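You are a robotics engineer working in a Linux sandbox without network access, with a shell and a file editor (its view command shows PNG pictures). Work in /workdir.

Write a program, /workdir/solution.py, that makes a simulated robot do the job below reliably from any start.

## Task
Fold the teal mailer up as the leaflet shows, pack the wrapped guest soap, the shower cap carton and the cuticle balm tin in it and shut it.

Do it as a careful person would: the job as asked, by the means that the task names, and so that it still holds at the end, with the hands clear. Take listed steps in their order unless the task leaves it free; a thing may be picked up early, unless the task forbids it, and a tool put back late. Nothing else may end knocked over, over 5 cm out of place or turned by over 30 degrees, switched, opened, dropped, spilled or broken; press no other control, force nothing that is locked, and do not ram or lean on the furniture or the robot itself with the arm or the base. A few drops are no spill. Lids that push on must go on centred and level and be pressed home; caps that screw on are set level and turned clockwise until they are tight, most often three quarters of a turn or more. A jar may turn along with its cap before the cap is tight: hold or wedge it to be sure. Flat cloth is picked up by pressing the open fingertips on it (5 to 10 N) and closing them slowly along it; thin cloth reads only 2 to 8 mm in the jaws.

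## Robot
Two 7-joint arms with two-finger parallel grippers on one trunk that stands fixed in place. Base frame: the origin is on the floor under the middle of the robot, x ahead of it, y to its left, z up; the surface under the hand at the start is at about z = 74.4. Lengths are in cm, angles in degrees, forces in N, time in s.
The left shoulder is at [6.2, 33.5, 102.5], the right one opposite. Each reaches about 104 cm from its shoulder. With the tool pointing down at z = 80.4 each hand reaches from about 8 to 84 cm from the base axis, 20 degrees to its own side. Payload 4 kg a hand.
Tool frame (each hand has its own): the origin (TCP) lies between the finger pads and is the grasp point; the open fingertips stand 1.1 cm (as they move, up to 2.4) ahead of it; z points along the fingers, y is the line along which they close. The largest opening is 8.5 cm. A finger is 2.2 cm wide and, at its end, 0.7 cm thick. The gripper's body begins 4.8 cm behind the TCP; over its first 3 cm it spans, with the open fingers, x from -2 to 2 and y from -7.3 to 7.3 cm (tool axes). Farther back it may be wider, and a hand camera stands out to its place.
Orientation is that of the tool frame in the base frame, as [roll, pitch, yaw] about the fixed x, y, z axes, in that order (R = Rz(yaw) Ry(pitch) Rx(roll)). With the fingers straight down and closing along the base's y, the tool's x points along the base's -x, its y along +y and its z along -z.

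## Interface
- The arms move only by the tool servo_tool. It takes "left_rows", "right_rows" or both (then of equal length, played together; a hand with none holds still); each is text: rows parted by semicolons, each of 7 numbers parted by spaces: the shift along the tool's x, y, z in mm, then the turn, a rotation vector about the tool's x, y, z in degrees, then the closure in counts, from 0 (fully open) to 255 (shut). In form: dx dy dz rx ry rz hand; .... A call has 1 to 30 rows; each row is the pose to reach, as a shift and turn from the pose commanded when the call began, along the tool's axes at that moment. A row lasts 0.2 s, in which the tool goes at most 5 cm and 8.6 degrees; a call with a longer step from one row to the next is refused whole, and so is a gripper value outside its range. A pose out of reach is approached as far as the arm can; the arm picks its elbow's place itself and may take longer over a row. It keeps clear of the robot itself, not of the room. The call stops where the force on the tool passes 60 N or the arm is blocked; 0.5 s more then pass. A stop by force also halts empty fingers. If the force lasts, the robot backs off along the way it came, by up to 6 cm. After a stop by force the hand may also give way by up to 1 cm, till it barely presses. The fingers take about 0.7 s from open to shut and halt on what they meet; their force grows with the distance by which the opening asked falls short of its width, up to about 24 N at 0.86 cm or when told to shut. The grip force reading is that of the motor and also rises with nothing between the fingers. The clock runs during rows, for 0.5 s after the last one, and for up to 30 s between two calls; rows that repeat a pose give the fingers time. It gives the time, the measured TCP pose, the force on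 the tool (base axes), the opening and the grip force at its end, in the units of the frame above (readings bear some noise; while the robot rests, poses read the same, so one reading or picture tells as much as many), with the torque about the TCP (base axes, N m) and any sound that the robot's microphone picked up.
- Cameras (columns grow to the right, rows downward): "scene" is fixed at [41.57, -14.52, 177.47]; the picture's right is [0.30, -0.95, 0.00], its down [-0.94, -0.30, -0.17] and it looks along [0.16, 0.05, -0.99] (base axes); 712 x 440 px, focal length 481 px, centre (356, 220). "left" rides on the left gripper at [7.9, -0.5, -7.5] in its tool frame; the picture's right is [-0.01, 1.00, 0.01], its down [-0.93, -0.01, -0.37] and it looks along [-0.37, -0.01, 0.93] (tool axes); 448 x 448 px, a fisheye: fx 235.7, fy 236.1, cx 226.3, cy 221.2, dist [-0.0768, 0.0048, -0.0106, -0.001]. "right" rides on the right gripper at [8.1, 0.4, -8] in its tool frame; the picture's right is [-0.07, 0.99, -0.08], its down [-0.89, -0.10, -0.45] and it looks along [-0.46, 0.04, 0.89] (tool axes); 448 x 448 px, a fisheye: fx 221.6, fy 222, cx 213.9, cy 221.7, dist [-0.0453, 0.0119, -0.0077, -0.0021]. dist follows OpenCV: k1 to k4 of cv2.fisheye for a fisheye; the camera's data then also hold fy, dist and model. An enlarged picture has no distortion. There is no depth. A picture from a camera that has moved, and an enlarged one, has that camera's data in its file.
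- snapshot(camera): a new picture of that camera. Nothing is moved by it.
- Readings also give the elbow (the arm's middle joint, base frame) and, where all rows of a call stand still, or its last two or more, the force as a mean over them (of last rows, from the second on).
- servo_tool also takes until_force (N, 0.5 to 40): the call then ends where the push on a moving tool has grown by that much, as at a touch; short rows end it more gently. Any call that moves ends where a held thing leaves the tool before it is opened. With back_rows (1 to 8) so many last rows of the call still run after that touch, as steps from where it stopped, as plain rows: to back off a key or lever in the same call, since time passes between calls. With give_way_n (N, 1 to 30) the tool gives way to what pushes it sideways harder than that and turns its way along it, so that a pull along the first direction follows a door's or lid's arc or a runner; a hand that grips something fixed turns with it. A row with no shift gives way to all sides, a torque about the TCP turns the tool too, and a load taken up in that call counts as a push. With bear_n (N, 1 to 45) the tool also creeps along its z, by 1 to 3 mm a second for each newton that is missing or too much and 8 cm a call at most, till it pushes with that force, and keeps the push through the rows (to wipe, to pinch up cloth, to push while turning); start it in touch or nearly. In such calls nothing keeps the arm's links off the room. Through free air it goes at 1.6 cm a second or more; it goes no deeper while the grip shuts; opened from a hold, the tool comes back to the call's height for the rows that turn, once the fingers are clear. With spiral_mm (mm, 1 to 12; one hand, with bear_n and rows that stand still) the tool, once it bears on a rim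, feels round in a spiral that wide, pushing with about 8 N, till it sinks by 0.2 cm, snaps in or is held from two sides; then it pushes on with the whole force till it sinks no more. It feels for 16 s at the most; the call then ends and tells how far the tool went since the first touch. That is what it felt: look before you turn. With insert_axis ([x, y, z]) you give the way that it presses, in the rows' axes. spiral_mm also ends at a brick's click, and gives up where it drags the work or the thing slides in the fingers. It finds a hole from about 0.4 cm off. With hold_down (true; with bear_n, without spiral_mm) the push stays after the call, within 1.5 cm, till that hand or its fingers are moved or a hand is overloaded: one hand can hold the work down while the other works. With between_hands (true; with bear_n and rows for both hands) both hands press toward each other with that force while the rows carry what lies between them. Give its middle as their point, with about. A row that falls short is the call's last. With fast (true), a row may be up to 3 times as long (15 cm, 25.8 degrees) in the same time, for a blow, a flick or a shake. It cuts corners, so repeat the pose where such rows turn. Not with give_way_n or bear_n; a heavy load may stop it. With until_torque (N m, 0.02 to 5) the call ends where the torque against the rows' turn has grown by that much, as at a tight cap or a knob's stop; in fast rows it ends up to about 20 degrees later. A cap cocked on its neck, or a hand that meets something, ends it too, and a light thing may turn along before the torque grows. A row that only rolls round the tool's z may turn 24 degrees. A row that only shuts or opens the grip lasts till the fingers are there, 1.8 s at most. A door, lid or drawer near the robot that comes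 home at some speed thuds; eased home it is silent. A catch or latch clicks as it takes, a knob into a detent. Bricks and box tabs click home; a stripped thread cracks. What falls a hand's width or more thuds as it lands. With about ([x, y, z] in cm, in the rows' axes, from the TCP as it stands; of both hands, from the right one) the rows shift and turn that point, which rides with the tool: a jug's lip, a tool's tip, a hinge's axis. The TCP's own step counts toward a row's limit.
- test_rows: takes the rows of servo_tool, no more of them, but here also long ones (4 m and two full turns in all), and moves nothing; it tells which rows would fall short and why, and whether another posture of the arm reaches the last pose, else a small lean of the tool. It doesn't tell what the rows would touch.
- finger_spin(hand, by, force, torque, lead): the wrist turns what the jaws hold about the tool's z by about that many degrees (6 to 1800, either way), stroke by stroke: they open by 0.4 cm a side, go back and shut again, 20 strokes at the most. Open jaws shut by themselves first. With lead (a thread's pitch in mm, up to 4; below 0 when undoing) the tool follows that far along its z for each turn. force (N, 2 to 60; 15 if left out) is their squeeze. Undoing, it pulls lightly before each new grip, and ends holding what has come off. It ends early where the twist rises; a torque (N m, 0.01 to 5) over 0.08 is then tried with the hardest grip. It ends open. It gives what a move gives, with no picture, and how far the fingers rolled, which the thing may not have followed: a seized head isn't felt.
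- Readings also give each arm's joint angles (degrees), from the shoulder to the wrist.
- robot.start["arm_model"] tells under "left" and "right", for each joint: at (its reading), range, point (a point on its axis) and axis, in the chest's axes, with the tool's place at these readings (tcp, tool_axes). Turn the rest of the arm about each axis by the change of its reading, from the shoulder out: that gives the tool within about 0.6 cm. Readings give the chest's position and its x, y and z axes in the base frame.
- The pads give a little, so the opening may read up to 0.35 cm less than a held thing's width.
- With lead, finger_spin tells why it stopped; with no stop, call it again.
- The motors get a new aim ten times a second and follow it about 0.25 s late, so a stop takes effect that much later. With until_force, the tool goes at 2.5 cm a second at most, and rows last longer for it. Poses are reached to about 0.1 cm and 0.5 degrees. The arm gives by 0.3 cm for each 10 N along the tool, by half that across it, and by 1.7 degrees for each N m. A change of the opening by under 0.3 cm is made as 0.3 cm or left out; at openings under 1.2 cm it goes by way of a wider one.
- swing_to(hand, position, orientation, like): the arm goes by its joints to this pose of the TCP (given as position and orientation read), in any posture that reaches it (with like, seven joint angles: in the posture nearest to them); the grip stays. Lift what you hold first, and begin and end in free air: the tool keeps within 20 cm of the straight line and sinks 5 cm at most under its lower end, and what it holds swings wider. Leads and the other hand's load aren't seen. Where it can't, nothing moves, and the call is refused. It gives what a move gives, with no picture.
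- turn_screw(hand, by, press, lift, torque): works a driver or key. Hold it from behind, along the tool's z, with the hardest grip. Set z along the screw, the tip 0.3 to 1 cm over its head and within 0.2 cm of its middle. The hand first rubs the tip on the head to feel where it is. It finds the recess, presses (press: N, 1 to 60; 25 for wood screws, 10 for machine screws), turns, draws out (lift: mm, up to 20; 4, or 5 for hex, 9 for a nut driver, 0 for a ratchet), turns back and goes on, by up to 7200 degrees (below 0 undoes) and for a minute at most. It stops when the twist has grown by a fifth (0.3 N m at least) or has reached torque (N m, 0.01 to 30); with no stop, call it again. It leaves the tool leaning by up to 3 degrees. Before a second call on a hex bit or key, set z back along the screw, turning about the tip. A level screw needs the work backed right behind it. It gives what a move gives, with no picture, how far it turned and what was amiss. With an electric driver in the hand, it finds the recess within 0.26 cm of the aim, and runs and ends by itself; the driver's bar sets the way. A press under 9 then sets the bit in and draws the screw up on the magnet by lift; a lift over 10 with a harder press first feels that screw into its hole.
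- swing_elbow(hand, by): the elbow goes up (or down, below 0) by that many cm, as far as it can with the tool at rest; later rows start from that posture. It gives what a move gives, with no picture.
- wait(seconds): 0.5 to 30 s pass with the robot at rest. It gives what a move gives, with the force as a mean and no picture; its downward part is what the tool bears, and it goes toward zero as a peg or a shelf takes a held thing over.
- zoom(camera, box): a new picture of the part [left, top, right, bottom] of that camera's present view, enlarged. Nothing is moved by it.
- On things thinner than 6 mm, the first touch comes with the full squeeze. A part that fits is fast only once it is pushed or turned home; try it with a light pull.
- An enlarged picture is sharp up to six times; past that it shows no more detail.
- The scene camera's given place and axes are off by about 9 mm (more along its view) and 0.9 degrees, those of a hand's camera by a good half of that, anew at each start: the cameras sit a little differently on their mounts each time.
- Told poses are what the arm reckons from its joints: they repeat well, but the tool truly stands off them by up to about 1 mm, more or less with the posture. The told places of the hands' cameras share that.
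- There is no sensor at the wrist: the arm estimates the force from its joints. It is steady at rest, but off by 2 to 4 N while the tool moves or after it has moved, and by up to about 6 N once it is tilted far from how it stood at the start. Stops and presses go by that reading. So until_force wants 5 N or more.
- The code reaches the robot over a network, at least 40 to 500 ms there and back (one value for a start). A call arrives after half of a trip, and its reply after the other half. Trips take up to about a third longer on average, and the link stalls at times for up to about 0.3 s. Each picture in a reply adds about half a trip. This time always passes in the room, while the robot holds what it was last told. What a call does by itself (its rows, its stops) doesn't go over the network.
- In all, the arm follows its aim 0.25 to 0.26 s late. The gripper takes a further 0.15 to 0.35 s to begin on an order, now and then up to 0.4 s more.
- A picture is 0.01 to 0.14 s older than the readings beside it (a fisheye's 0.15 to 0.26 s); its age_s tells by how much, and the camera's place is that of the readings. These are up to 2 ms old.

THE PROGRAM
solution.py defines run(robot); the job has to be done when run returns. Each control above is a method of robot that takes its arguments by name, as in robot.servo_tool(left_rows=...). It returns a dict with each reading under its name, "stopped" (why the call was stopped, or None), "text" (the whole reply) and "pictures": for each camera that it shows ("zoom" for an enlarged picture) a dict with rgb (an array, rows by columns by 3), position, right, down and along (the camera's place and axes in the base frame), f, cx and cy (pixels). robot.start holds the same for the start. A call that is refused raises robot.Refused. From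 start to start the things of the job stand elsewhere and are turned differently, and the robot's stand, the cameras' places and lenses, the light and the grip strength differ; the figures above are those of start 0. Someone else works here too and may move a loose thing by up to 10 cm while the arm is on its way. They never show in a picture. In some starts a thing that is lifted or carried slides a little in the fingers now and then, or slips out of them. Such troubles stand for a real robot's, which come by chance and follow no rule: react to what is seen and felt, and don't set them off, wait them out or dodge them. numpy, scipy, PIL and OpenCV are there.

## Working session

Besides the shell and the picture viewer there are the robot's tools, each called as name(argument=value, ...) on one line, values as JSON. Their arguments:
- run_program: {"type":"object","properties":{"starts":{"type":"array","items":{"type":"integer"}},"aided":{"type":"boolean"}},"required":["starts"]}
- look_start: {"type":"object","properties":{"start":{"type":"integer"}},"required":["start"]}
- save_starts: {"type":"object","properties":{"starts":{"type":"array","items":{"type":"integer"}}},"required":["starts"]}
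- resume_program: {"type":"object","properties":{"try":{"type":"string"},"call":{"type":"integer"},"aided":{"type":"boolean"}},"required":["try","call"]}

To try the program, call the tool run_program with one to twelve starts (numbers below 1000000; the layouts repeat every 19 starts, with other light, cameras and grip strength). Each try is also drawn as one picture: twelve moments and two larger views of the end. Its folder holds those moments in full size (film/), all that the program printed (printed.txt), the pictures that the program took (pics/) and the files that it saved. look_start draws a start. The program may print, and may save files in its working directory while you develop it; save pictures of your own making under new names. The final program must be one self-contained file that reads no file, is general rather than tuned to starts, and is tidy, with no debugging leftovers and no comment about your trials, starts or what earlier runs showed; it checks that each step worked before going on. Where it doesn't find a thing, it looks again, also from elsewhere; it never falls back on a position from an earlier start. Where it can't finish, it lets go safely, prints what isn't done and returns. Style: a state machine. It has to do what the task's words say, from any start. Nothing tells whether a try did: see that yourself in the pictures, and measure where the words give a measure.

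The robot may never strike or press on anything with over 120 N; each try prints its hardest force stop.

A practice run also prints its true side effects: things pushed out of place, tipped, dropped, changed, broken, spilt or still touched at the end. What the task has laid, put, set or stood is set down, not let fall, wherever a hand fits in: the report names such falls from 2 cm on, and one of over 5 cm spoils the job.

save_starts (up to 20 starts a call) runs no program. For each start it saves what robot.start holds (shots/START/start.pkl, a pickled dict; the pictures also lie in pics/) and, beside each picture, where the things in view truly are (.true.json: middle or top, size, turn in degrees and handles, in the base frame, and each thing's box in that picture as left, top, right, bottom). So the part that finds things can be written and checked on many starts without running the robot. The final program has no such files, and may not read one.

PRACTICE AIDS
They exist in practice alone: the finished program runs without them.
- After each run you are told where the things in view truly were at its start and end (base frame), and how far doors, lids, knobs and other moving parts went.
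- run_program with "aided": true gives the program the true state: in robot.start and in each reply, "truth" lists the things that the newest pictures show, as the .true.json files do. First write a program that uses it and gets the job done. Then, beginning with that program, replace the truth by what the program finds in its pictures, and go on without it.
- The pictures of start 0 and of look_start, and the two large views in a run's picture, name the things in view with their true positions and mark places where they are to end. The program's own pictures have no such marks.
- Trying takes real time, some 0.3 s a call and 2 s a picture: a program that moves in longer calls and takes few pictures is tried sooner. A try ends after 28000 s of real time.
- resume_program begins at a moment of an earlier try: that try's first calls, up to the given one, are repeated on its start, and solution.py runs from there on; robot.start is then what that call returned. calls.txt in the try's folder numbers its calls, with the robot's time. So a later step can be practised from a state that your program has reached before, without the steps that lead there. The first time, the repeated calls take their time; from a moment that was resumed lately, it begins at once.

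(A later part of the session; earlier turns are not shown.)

```bash
cd /workdir && cat src/40_slide.py src/50_walls.py src/70_lid.py
```

```text
# ------------------------------------------------------------------- sliding

def under_edge(box, lifter, *tip):
    return box.mirrored(OUTWARD[lifter]).pose(tip, 55, 48, -125)


def gap_to_robot(box):
    """The room between the flat blank and the plate that carries the arms, which is about as high as the table."""
    return np.vstack(outlines(box, {}))[:, 0].min() - PLATE_AHEAD


def edge_place(table):
    """Where the front wall's end hangs over the table's edge, and the hand that lifts it there."""
    places = []
    for lifter in HANDS if table.yaw < 0 else HANDS[::-1]:
        side = OUTWARD[lifter]
        for across in range(4, 22):
            box = Frame(table.point(8, -side * across, 0), table.yaw - 90 - 45 * side)
            if under_edge(box, lifter, 6.5, -13, 1).shifted(Y * side * 1.5).in_reach(lifter):
                break
        places.append((box, lifter))
    box, lifter = max(places, key=lambda place: min(gap_to_robot(place[0]), 1))
    return kept_off_robot(box, 1), lifter


def kept_off_robot(box, gap):
    return Frame(box.origin + X * max(0, gap - gap_to_robot(box)), box.yaw)


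def work_place(table, ahead, across=0):
    """Square before the robot with the lid away from it, at least that far ahead."""
    edge = table.origin[0] - across * sin(table.yaw)
    return Frame((max(edge + 9, ahead), across, table.origin[2]), -90)


def is_at(box, goal, shift, turn):
    return norm(box.origin - goal.origin) < shift and abs(wrap(box.yaw - goal.yaw)) < turn


SLIDE_GAIN, SLIDE_SLACK = (1.04, 1.1), 0.3
PRESS_SPOTS = [(u, v) for u in (-18, -13, -7, 0, 7, 13, 18) for v in (-2.5, 2.5)] \
    + [(u, v) for u in (-7, 0, 7) for v in (8.5, 14, 19, 24)]


def slide(arms, table, box, goal):
    """Slides the blank with a fingertip of each hand: to the goal, or to the middle if it needs more turning."""
    pivot, twist = box.point(0, 4, 0), wrap(goal.yaw - box.yaw) * SLIDE_GAIN[1]
    early, late = np.clip(np.linspace(0, 1.6, 13), 0, 1), np.clip(np.linspace(-0.3, 1, 13), 0, 1)
    for most in (110, 80, 50, 25, 0):
        turn = float(np.clip(twist, -most, most))
        shift = (goal if abs(twist - turn) < 15 else work_place(table, 39)).point(0, 4, 0) - pivot
        shift *= SLIDE_GAIN[0] + SLIDE_SLACK / max(norm(shift), 1)
        shifts, twists = (late, early) if shift @ table.axes[:, 0] > 0 else (early, late)
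        stops = [Frame(pivot + shift * s + rotation(Z * turn * t) @ (box.origin - pivot), box.yaw + turn * t)
                 for s, t in zip(shifts, twists)]
        stops = [box] + [kept_off_robot(stop, 0.6 + abs(turn) / 50) for stop in stops[1:]]
        tracks = [np.array([stop.point(u, v, CARD) for stop in stops]) for u, v in PRESS_SPOTS]
        tracks = [t for t in tracks if table.local(t)[:, 0].min() > 3 and 32 < t[:, 0].min() and t[:, 0].max() < 69]
        pairs = [(a, b) for a in tracks for b in tracks if norm(a[0] - b[0]) > 19 and (a - b)[:, 1].min() > 10
                 and all(norm(p[:2] - (6, 33.5 * s)) < 69 for t, s in ((a, 1), (b, -1)) for p in t)]
        if pairs:
            break
    else:
        raise Setback('the blank offers no hold to slide it by')
    pair = max(pairs, key=lambda p: min((p[0] - p[1])[:, 1].min(), 24) - 0.2 * norm((p[0][0] + p[1][0]) / 2 - pivot))
    paths = {hand: [Pose(p, attitude(-25 * OUTWARD[hand] + turn * (t - 0.5))) for p, t in zip(track, twists)]
             for hand, track in zip(HANDS, pair)}
    arms.press({hand: [path[0].raised(9), path[0]] for hand, path in paths.items()}, 8)
    arms.together({hand: [pose.shifted(arms.aim[hand].tip - path[0].tip) for pose in path[1:]]
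                   for hand, path in paths.items()}, step=2.5)
    arms.together({hand: arms.letting_go(hand, 10) for hand in HANDS})
    dbg(JOB, 'slid', goal)  #D


# ------------------------------------------------------------------- folding

LOWEST_WALL = 45


def lift_front_wall(arms, box, lifter):
    """From below, where the wall's end hangs over the table's edge."""
    holder, frame = OTHER[lifter], box.mirrored(OUTWARD[lifter])

    def at(*tip):
        return under_edge(box, lifter, *tip)

    def pushing(angle):
        return at(7.2, -5.6 - 4.3 * cos(angle), 0.1 + 4.3 * sin(angle)).resting(frame.direction(0, -sin(angle), -cos(angle)))

    arms.together({lifter: [frame.pose((5, -11, 4), 90, 20, -140)], holder: [frame.pose((1, 3, 4), 90, 25, 90, 7)]})
    arms.press({holder: [frame.pose((1, 3, CARD), 90, 25, 90, 7).resting(Z)]}, 22)
    arms.move(lifter, at(6.5, -13, 1.0), at(6.5, -13, 0.5))
    dbg(JOB, 'over', frame, joints=True)  #D
    if arms.move(lifter, at(6.5, -13, -1.9), until_force=9):
        raise Setback('the table reaches farther out than it looked')
    under = [at(7.2, -5.4 - 5.8 * cos(angle), 5.8 * sin(angle) - 1.9) for angle in (0, 0, 15, 30)]
    arms.move(lifter, *under, *map(pushing, range(45, 136, 15)), step=1)
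    dbg(JOB, 'up', frame, joints=True)  #D
    arms.move(lifter, *map(pushing, (110, 85, 60)), frame.pose((7, -12, 3), 75, 30, -135), frame.pose((6, -12, 9), 110))
    arms.move(holder, *arms.letting_go(holder, 8))
    dbg(JOB, 'free', frame)  #D


def wall_grip(box, hand, angle=90, width=0.0):
    """The pose in which a hand holds the front wall, standing at that angle, by its faces."""
    frame = box.mirrored(-OUTWARD[hand])
    return frame.pose((4.2, -5.6, 3.3), 180, 28, 0, width).turned(box.axes[:, 0] * (90 - angle), box.point(0, -5.6, 0.1))


def take_wall(arms, box, hand, angle):
    if angle < LOWEST_WALL:
        raise Setback('the front wall lies too low to be taken')
    grip = wall_grip(box, hand, angle)
    arms.move(hand, grip.opened(4).backed(7), grip.opened(4).backed(5), grip.opened(4), grip.opened(2), *[grip] * 5)
    if not arms.holds(hand):
        raise Setback('the fingers missed the front wall')


def leave_wall(arms, hand):
    grip = arms.aim[hand]
    arms.move(hand, *[grip.opened(2.5)] * 4, grip.opened(2.5).backed(8))


def crease_back_wall(arms, box, holder):
    """The lid is pinned to the table and the base is carried over it by the front wall."""
    pinner = OTHER[holder]
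    frame = box.mirrored(-OUTWARD[pinner])

    def carried(angle):
        wall = np.interp(angle, (0, 50), (70, 90))
        return wall_grip(box, holder, wall).shifted(box.direction(0, 1 - cos(angle), sin(angle)) * 11.2)

    spot = frame.pose((6.5, 20.5, CARD), 90, 35, 0).resting(Z)
    arms.press({pinner: [spot.raised(8), spot]}, 14)
    arms.move(holder, *map(carried, np.linspace(0, 141, 15)), step=2)
    dbg(JOB, 'back over', box, pic=True)  #D
    arms.move(holder, *map(carried, np.linspace(141, 75, 7)))
    arms.move(pinner, *arms.letting_go(pinner), frame.pose((22, 17, 5), 90, 35, 0), frame.pose((28, 10, 12), 90, 35, 0))
    arms.move(holder, *map(carried, np.linspace(75, 0, 8)))
    dbg(JOB, 'back up', box, pic=True)  #D


def fold_ears(arms, box, hand, back_angle):
    """Both ears of one side go far inward, so that they spring back to nearly square."""
    frame = box.mirrored(-OUTWARD[hand])

    def pushing(end, wall, angle, *posture):
        up, inward = vec(0, end * cos(wall), sin(wall)), vec(0, -end * sin(wall), cos(wall))
        tip = vec(9.33, 5.6 * end, 0.1) + up * 2.6 + 3.8 * (X * cos(angle) + inward * sin(angle))
        pose = frame.pose(tip, *posture).resting(frame.direction(*(X * sin(angle) - inward * cos(angle))))
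        return pose.raised(max(0, 1.4 - frame.local(pose.tip)[2]))

    def back(angle):
        return pushing(1, np.interp(angle, (-35, 60, 180), (54, 64, 43)), angle,
                       *(np.interp(angle, (60, 150), ends) for ends in ((180, 140), (58, 45), (0, -40))))

    def front(angle):
        return pushing(-1, 90, angle, 130, 20, np.interp(angle, (0, 150), (-50, 20)))

    behind = back(-35).shifted(frame.direction(0, 7 * cos(back_angle) - 3.3, 0))
    arms.together({hand: [behind.backed(9), behind], OTHER[hand]: [wall_grip(box, OTHER[hand])]})
    dbg(JOB, 'behind', frame)  #D
    arms.move(hand, back(-35), *map(back, range(-20, 181, 20)))
    dbg(JOB, 'back ear', frame, pic=True)  #D
    arms.move(hand, *map(back, (140, 115, 90, 70)), back(70).backed(8), front(-30).raised(7), front(-30))
    arms.move(hand, *map(front, range(-20, 171, 19)))
    dbg(JOB, 'front ear', frame)  #D
    arms.move(hand, *map(front, (140, 115, 90, 65)), front(65).backed(8))
    dbg(JOB, 'ears', frame, pic=True)  #D


def side_push(frame, outer, top, roll=0):
    """The pose that pushes a side to these angles of its outer wall and of each crease at its top."""
    inner = outer + 2 * top
    spot = vec(9.58, -0.5, 0.1) + sum(length * vec(cos(a), 0, sin(a)) for length, a in ((5.8, outer), (0.49, outer + top), (2.9, inner)))
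    finger = spot + vec(sin(inner), 0, -cos(inner)) * np.interp(top, (0, 45, 80), (0.6, 0.5, 0.15))
    lean = np.interp(top, (33, 45, 65), (50, 35, 0)) + roll * 1.6
    width = max(0, np.interp(top, (0, 10, 45, 58), (0, 10.6, 10.3, 9.8)) - finger[0]) / cos(lean)
    pose = frame.pose(finger + X * width / 2, 90, 26, -90, width)
    return tipped(frame, pose.turned(frame.direction(0, lean, 0) * frame.side, frame.point(*finger)), roll)


def tipped(frame, pose, roll):
    return pose.turned(frame.direction(0, -roll, 0) * frame.side, frame.point(-9.58, 0, 0))


def crease_side(arms, box, hand, wall_angle):
    """The hand nudges the front ear out of the way. The holder tips the box, and the hand bends the side up from below."""
    holder, frame = OTHER[hand], box.mirrored(-OUTWARD[hand])
    grip = wall_grip(box, holder, wall_angle)
    flat, end = side_push(frame, 0, 0), side_push(frame, 30, 0)
    above, beside = (flat.shifted(frame.direction(6, 0, rise)) for rise in (10, 2.3))
    before, nudge = (Pose(frame.point(u, -1.3, z), flat.axes).resting(frame.axes[:, 0]) for u, z in ((13, 4), (8.7, 3)))
    arms.move(hand, above, before, nudge, nudge, before, above)
    dbg(JOB, 'nudged', frame)  #D
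    arms.together({holder: [grip, tipped(frame, grip, 20)], hand: [above, beside]})
    dbg(JOB, 'tipped', frame)  #D
    arms.move(hand, flat.shifted(frame.direction(-0.5, 0, 2.3)), side_push(frame, 0, 0, 10))
    dbg(JOB, 'under', frame, joints=True)  #D
    rising = [(outer, np.interp(outer, (0, 60), (20, 0))) for outer in range(0, 91, 10)]
    arms.together({holder: [tipped(frame, grip, roll) for _, roll in rising],
                   hand: [side_push(frame, outer, 0, roll) for outer, roll in rising]})
    dbg(JOB, 'raised', frame)  #D
    arms.move(hand, *[side_push(frame, outer, 0) for outer in (75, 60, 45)],
              end.shifted(frame.direction(3, 0, 0)), end.shifted(frame.direction(5, 0, 8)))


def from_the_side(box, hand, *tips):
    return [box.mirrored(-OUTWARD[hand]).pose(tip, 180, 70, 0, WIDE_OPEN) for tip in tips]


def brace_walls(arms, box, hand, back_angle):
    """One finger stands the back wall up from behind, the other presses the front ear down."""
    low = np.interp(back_angle, (28, 44), (3.4, 5.5))
    *way, spot = from_the_side(box, hand, (21, 6, 12), (17, 13.5, low), (10.3, 13.5, low), (10.3, 9, 6.5), (10, 6, 8),
                               (8.4, 1.55, 8), (8.4, 1.55, 6.8), (8.4, 1.55, 6.25))
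    arms.move(hand, *way)
    dbg(JOB, 'upright', box, joints=True)  #D
    arms.settle({hand: spot}, 10)
    dbg(JOB, 'held', box, pic=True)  #D
    if abs(arms.measured(hand).tip[2] - spot.tip[2]) > 0.6:
        raise Setback('the fingers have not come to rest on the ears')


def leave_brace(arms, box, hand):
    """On its way out the hand tips the lid back a little, so that the side can rise clear of the wing."""
    arms.move(hand, *arms.letting_go(hand), *from_the_side(box, hand, (10.5, 4, 11), (10.5, 9, 11), (10.5, 11.3, 11)), step=2.5)
    dbg(JOB, 'tipped', box)  #D
    arms.move(hand, *from_the_side(box, hand, (10.5, 6, 11), (19, 6, 14)))


def roll_side(arms, box, hand, curled):
    """Stands the side up and rolls its inner wall down over the ears."""
    frame = box.mirrored(-OUTWARD[hand])
    if curled:
        way = [side_push(frame, 90, 45).turned(frame.direction(0, angle, 0) * frame.side, frame.point(9.58, 0, 0.1))
               for angle in (38, 25, 12, 0)]
        arms.move(hand, way[0].backed(7), *way)
    else:
        start = side_push(frame, 25, 0)
        arms.move(hand, start.shifted(frame.direction(5, 0, 10)), start.shifted(frame.direction(4, 0, 0)),
                  *[side_push(frame, outer, 0) for outer in range(30, 91, 10)])
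    dbg(JOB, 'raised', frame)  #D
    if arms.move(hand, *[side_push(frame, 90, top) for top in range(50 if curled else 5, 81, 5)], step=0.4, until_force=15):
        raise Setback('the inner wall has caught on something')
    dbg(JOB, 'rolled', frame)  #D


def lock_side(arms, box, hand):
    """A squeeze brings the inner wall's tabs over their slots; the palm then pushes them home.

    A bracing hand eases off meanwhile, as it would hold the front wall in under the side's top."""
    frame, holder, before = box.mirrored(-OUTWARD[hand]), OTHER[hand], arms.clicks
    hold = arms.aim[holder]

    def astride(tip, width, lean=32):
        return frame.pose(tip, 90, lean, -90, width)

    if arms.move(hand, astride((8.8, 0.8, 2.8), 2.2, 29), astride((8.8, 1.5, 1.3), 2.4), step=0.5, until_force=30):
        raise Setback('the fingers do not get down astride the side')
    arms.move(hand, astride((9.1, 1.5, 1.2), 1.4), *[astride((9.33, 1.5, 1.2), 0)] * 5, step=0.5)
    dbg(JOB, 'closed', frame)  #D
    if arms.width(hand) < 0.9:
        arms.together({hand: [astride((9.33, 1.5, 1.2), 0.63)] * 4 + [astride((9.33, 2, 1.6), 0.63, 41)],
                       holder: [hold.shifted(-1.3 * arms.preload.get(holder, 0))]}, turn=3)
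        for height in np.arange(1.2, -0.9, -0.25):
            if arms.clicks < before + 2:
                arms.move(hand, astride((9.33, 2, height), 0.63, 41), step=0.2)
                dbg(JOB, 'seated', frame)  #D
    free, unwound = astride((9.33, 2, 1.9), 3.5, 41), side_push(frame, 90, 0).axes
    arms.together({holder: [hold], hand: [free.opened(1), *[free] * 3, free.backed(8),
                                          *[Pose(frame.point(u, -3, 12), unwound, free.width) for u in (12, 22)]]})
    dbg(JOB, 'side', frame, pic=True)  #D
    return arms.clicks > before


# ------------------------------------------------------------------- the lid

def on_lid(frame, tip, posture, lid, tuck=0.0, wing=0.0):
    """A pose that is given from the hinge of the upright lid, carried along as its creases fold."""
    hinge = vec(0, 5.6, 5.9)
    axis = frame.direction(frame.side, 0, 0)
    pose = frame.pose(hinge + tip, *posture).turned(-Z * wing * frame.side, frame.point(*hinge + X * 8.75))
    return pose.turned(axis * tuck, frame.point(*hinge + Z * 10.97)).turned(axis * lid, frame.point(*hinge))


def fold_wings(arms, box, slope, wings):
    """Each hand takes a wing and turns it in, and together they lower the wings into the box."""
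    def grip(hand, turned=0.0, lowered=0.0):
        return on_lid(box.mirrored(-OUTWARD[hand]), (11.7, 0, 7.1), [180], slope + (45 - slope) * lowered,
                      wing=wings[hand] + (98 - wings[hand]) * turned)

    arms.park(*HANDS, posture=ELBOW_WIDE)
    arms.together({hand: [grip(hand).opened(5).backed(9), grip(hand).opened(5), grip(hand).opened(2.5), *[grip(hand)] * 4]
                   for hand in HANDS})
    dbg(JOB, 'wings taken', box, pic=True)  #D
    if not all(map(arms.holds, HANDS)):
        raise Setback('the fingers missed a wing')
    arms.together({hand: [grip(hand, part, 0.06) for part in np.linspace(0, 1, 15)]
                   + [grip(hand, 1, part) for part in np.linspace(0.12, 1, 7)] for hand in HANDS})
    dbg(JOB, 'wings in', box, pic=True, joints=True)  #D


def leave_wing(arms, box, hand):
    pose, outward = arms.aim[hand].opened(1.5), box.direction(-OUTWARD[hand], 0, 0)
    arms.move(hand, *[pose] * 4, pose.backed(3.5), pose.backed(3.5).shifted(outward * 3), pose.shifted(outward * 8))
    dbg(JOB, 'released', box)  #D


def tuck_grip(box, hand, slope, tuck=0.0, width=0.0):
    return on_lid(box.mirrored(-OUTWARD[hand]), (5.6, 0, 13.6), (0, 80, 0, width), slope, tuck)


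def take_tuck(arms, box, hand, slope, tuck):
    grip = tuck_grip(box, hand, slope, tuck)
    arms.move(hand, box.mirrored(-OUTWARD[hand]).pose((20, -5, 20), 20, 40, 0, 3),
              grip.opened(3.5).backed(7), grip.opened(3.5), *[grip] * 5)
    dbg(JOB, 'tuck taken', box, pic=True)  #D
    if not arms.holds(hand):
        raise Setback('the fingers missed the tuck flap')


def press_rim(arms, box, hand):
    frame = box.mirrored(-OUTWARD[hand])
    rim = frame.pose((10.1, 0, 5.85), 180, 18, 0, 5)
    arms.press({hand: [rim.shifted(frame.direction(8, 0, 5)), rim]}, 12)
    dbg(JOB, 'rim', box)  #D


def crease_tuck(arms, box, hand):
    """The tuck flap is bent back against the lid, which the wings hold in the box."""
    angles = [(54, 0), (62, 0), *[(slope, (70 - slope) * 1.7) for slope in range(70, 41, -4)],
              *[(42, tuck) for tuck in range(55, 96, 8)]]
    arms.move(hand, *[tuck_grip(box, hand, *pair) for pair in angles])
    dbg(JOB, 'tuck bent', box, pic=True, joints=True)  #D
    free = tuck_grip(box, hand, 48, 44, 2.5)
    arms.move(hand, tuck_grip(box, hand, 44, 75), tuck_grip(box, hand, 46, 60), free.opened(0), *[free] * 4, free.backed(6))
    dbg(JOB, 'tuck free', box, pic=True)  #D


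def tuck_in(arms, box, hand):
    """One finger bends the tuck flap under while the other lowers the lid."""
    frame = box.mirrored(-OUTWARD[hand])

    def astride(lid, tuck):
        flap = frame.local(on_lid(frame, (2.5, 0.1, 14.3), [0], lid, tuck).tip)
        span = frame.local(on_lid(frame, (2.5, 0.4, 6.3), [0], lid).tip) - flap
        lean = max(0, bearing(span[1:]))
        return frame.pose(flap + vec(0, cos(lean), sin(lean)) * norm(span) / 2, 0, lean, -90, norm(span))

    arms.move(hand, astride(46, 44).shifted(frame.direction(12, 0, 5)), astride(46, 44).raised(4), astride(46, 44).raised(1))
    arms.move(hand, *[astride(46 + (tuck - 44) / 11, tuck) for tuck in range(44, 121, 4)], step=0.5)
    dbg(JOB, 'tuck under', box, pic=True)  #D
    arms.move(hand, *[astride(lid, min(120, 188 - lid)) for lid in range(54, 71, 2)], step=0.5)
    dbg(JOB, 'tuck in', box, pic=True, joints=True)  #D

    def pressing(lid, lean, width):
        top = frame.local(on_lid(frame, (2.5, 0.3, 6.3), [0], lid).tip)
        return frame.pose(top - vec(0, cos(lean), sin(lean)) * width / 2, 0, lean, -90, width)

    arms.move(hand, pressing(73, 28, 4.9), pressing(76, 15, 5.2), pressing(79, 0, 5.8), step=0.5)
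    dbg(JOB, 'half', box, pic=True)  #D
    arms.move(hand, pressing(81, -12, 6), pressing(86, -14, 6), pressing(92, -14, 6), step=0.5)
    dbg(JOB, 'pressed', box, pic=True)  #D
    arms.move(hand, arms.aim[hand].raised(8))
    dbg(JOB, 'shut', box, pic=True)  #D
```

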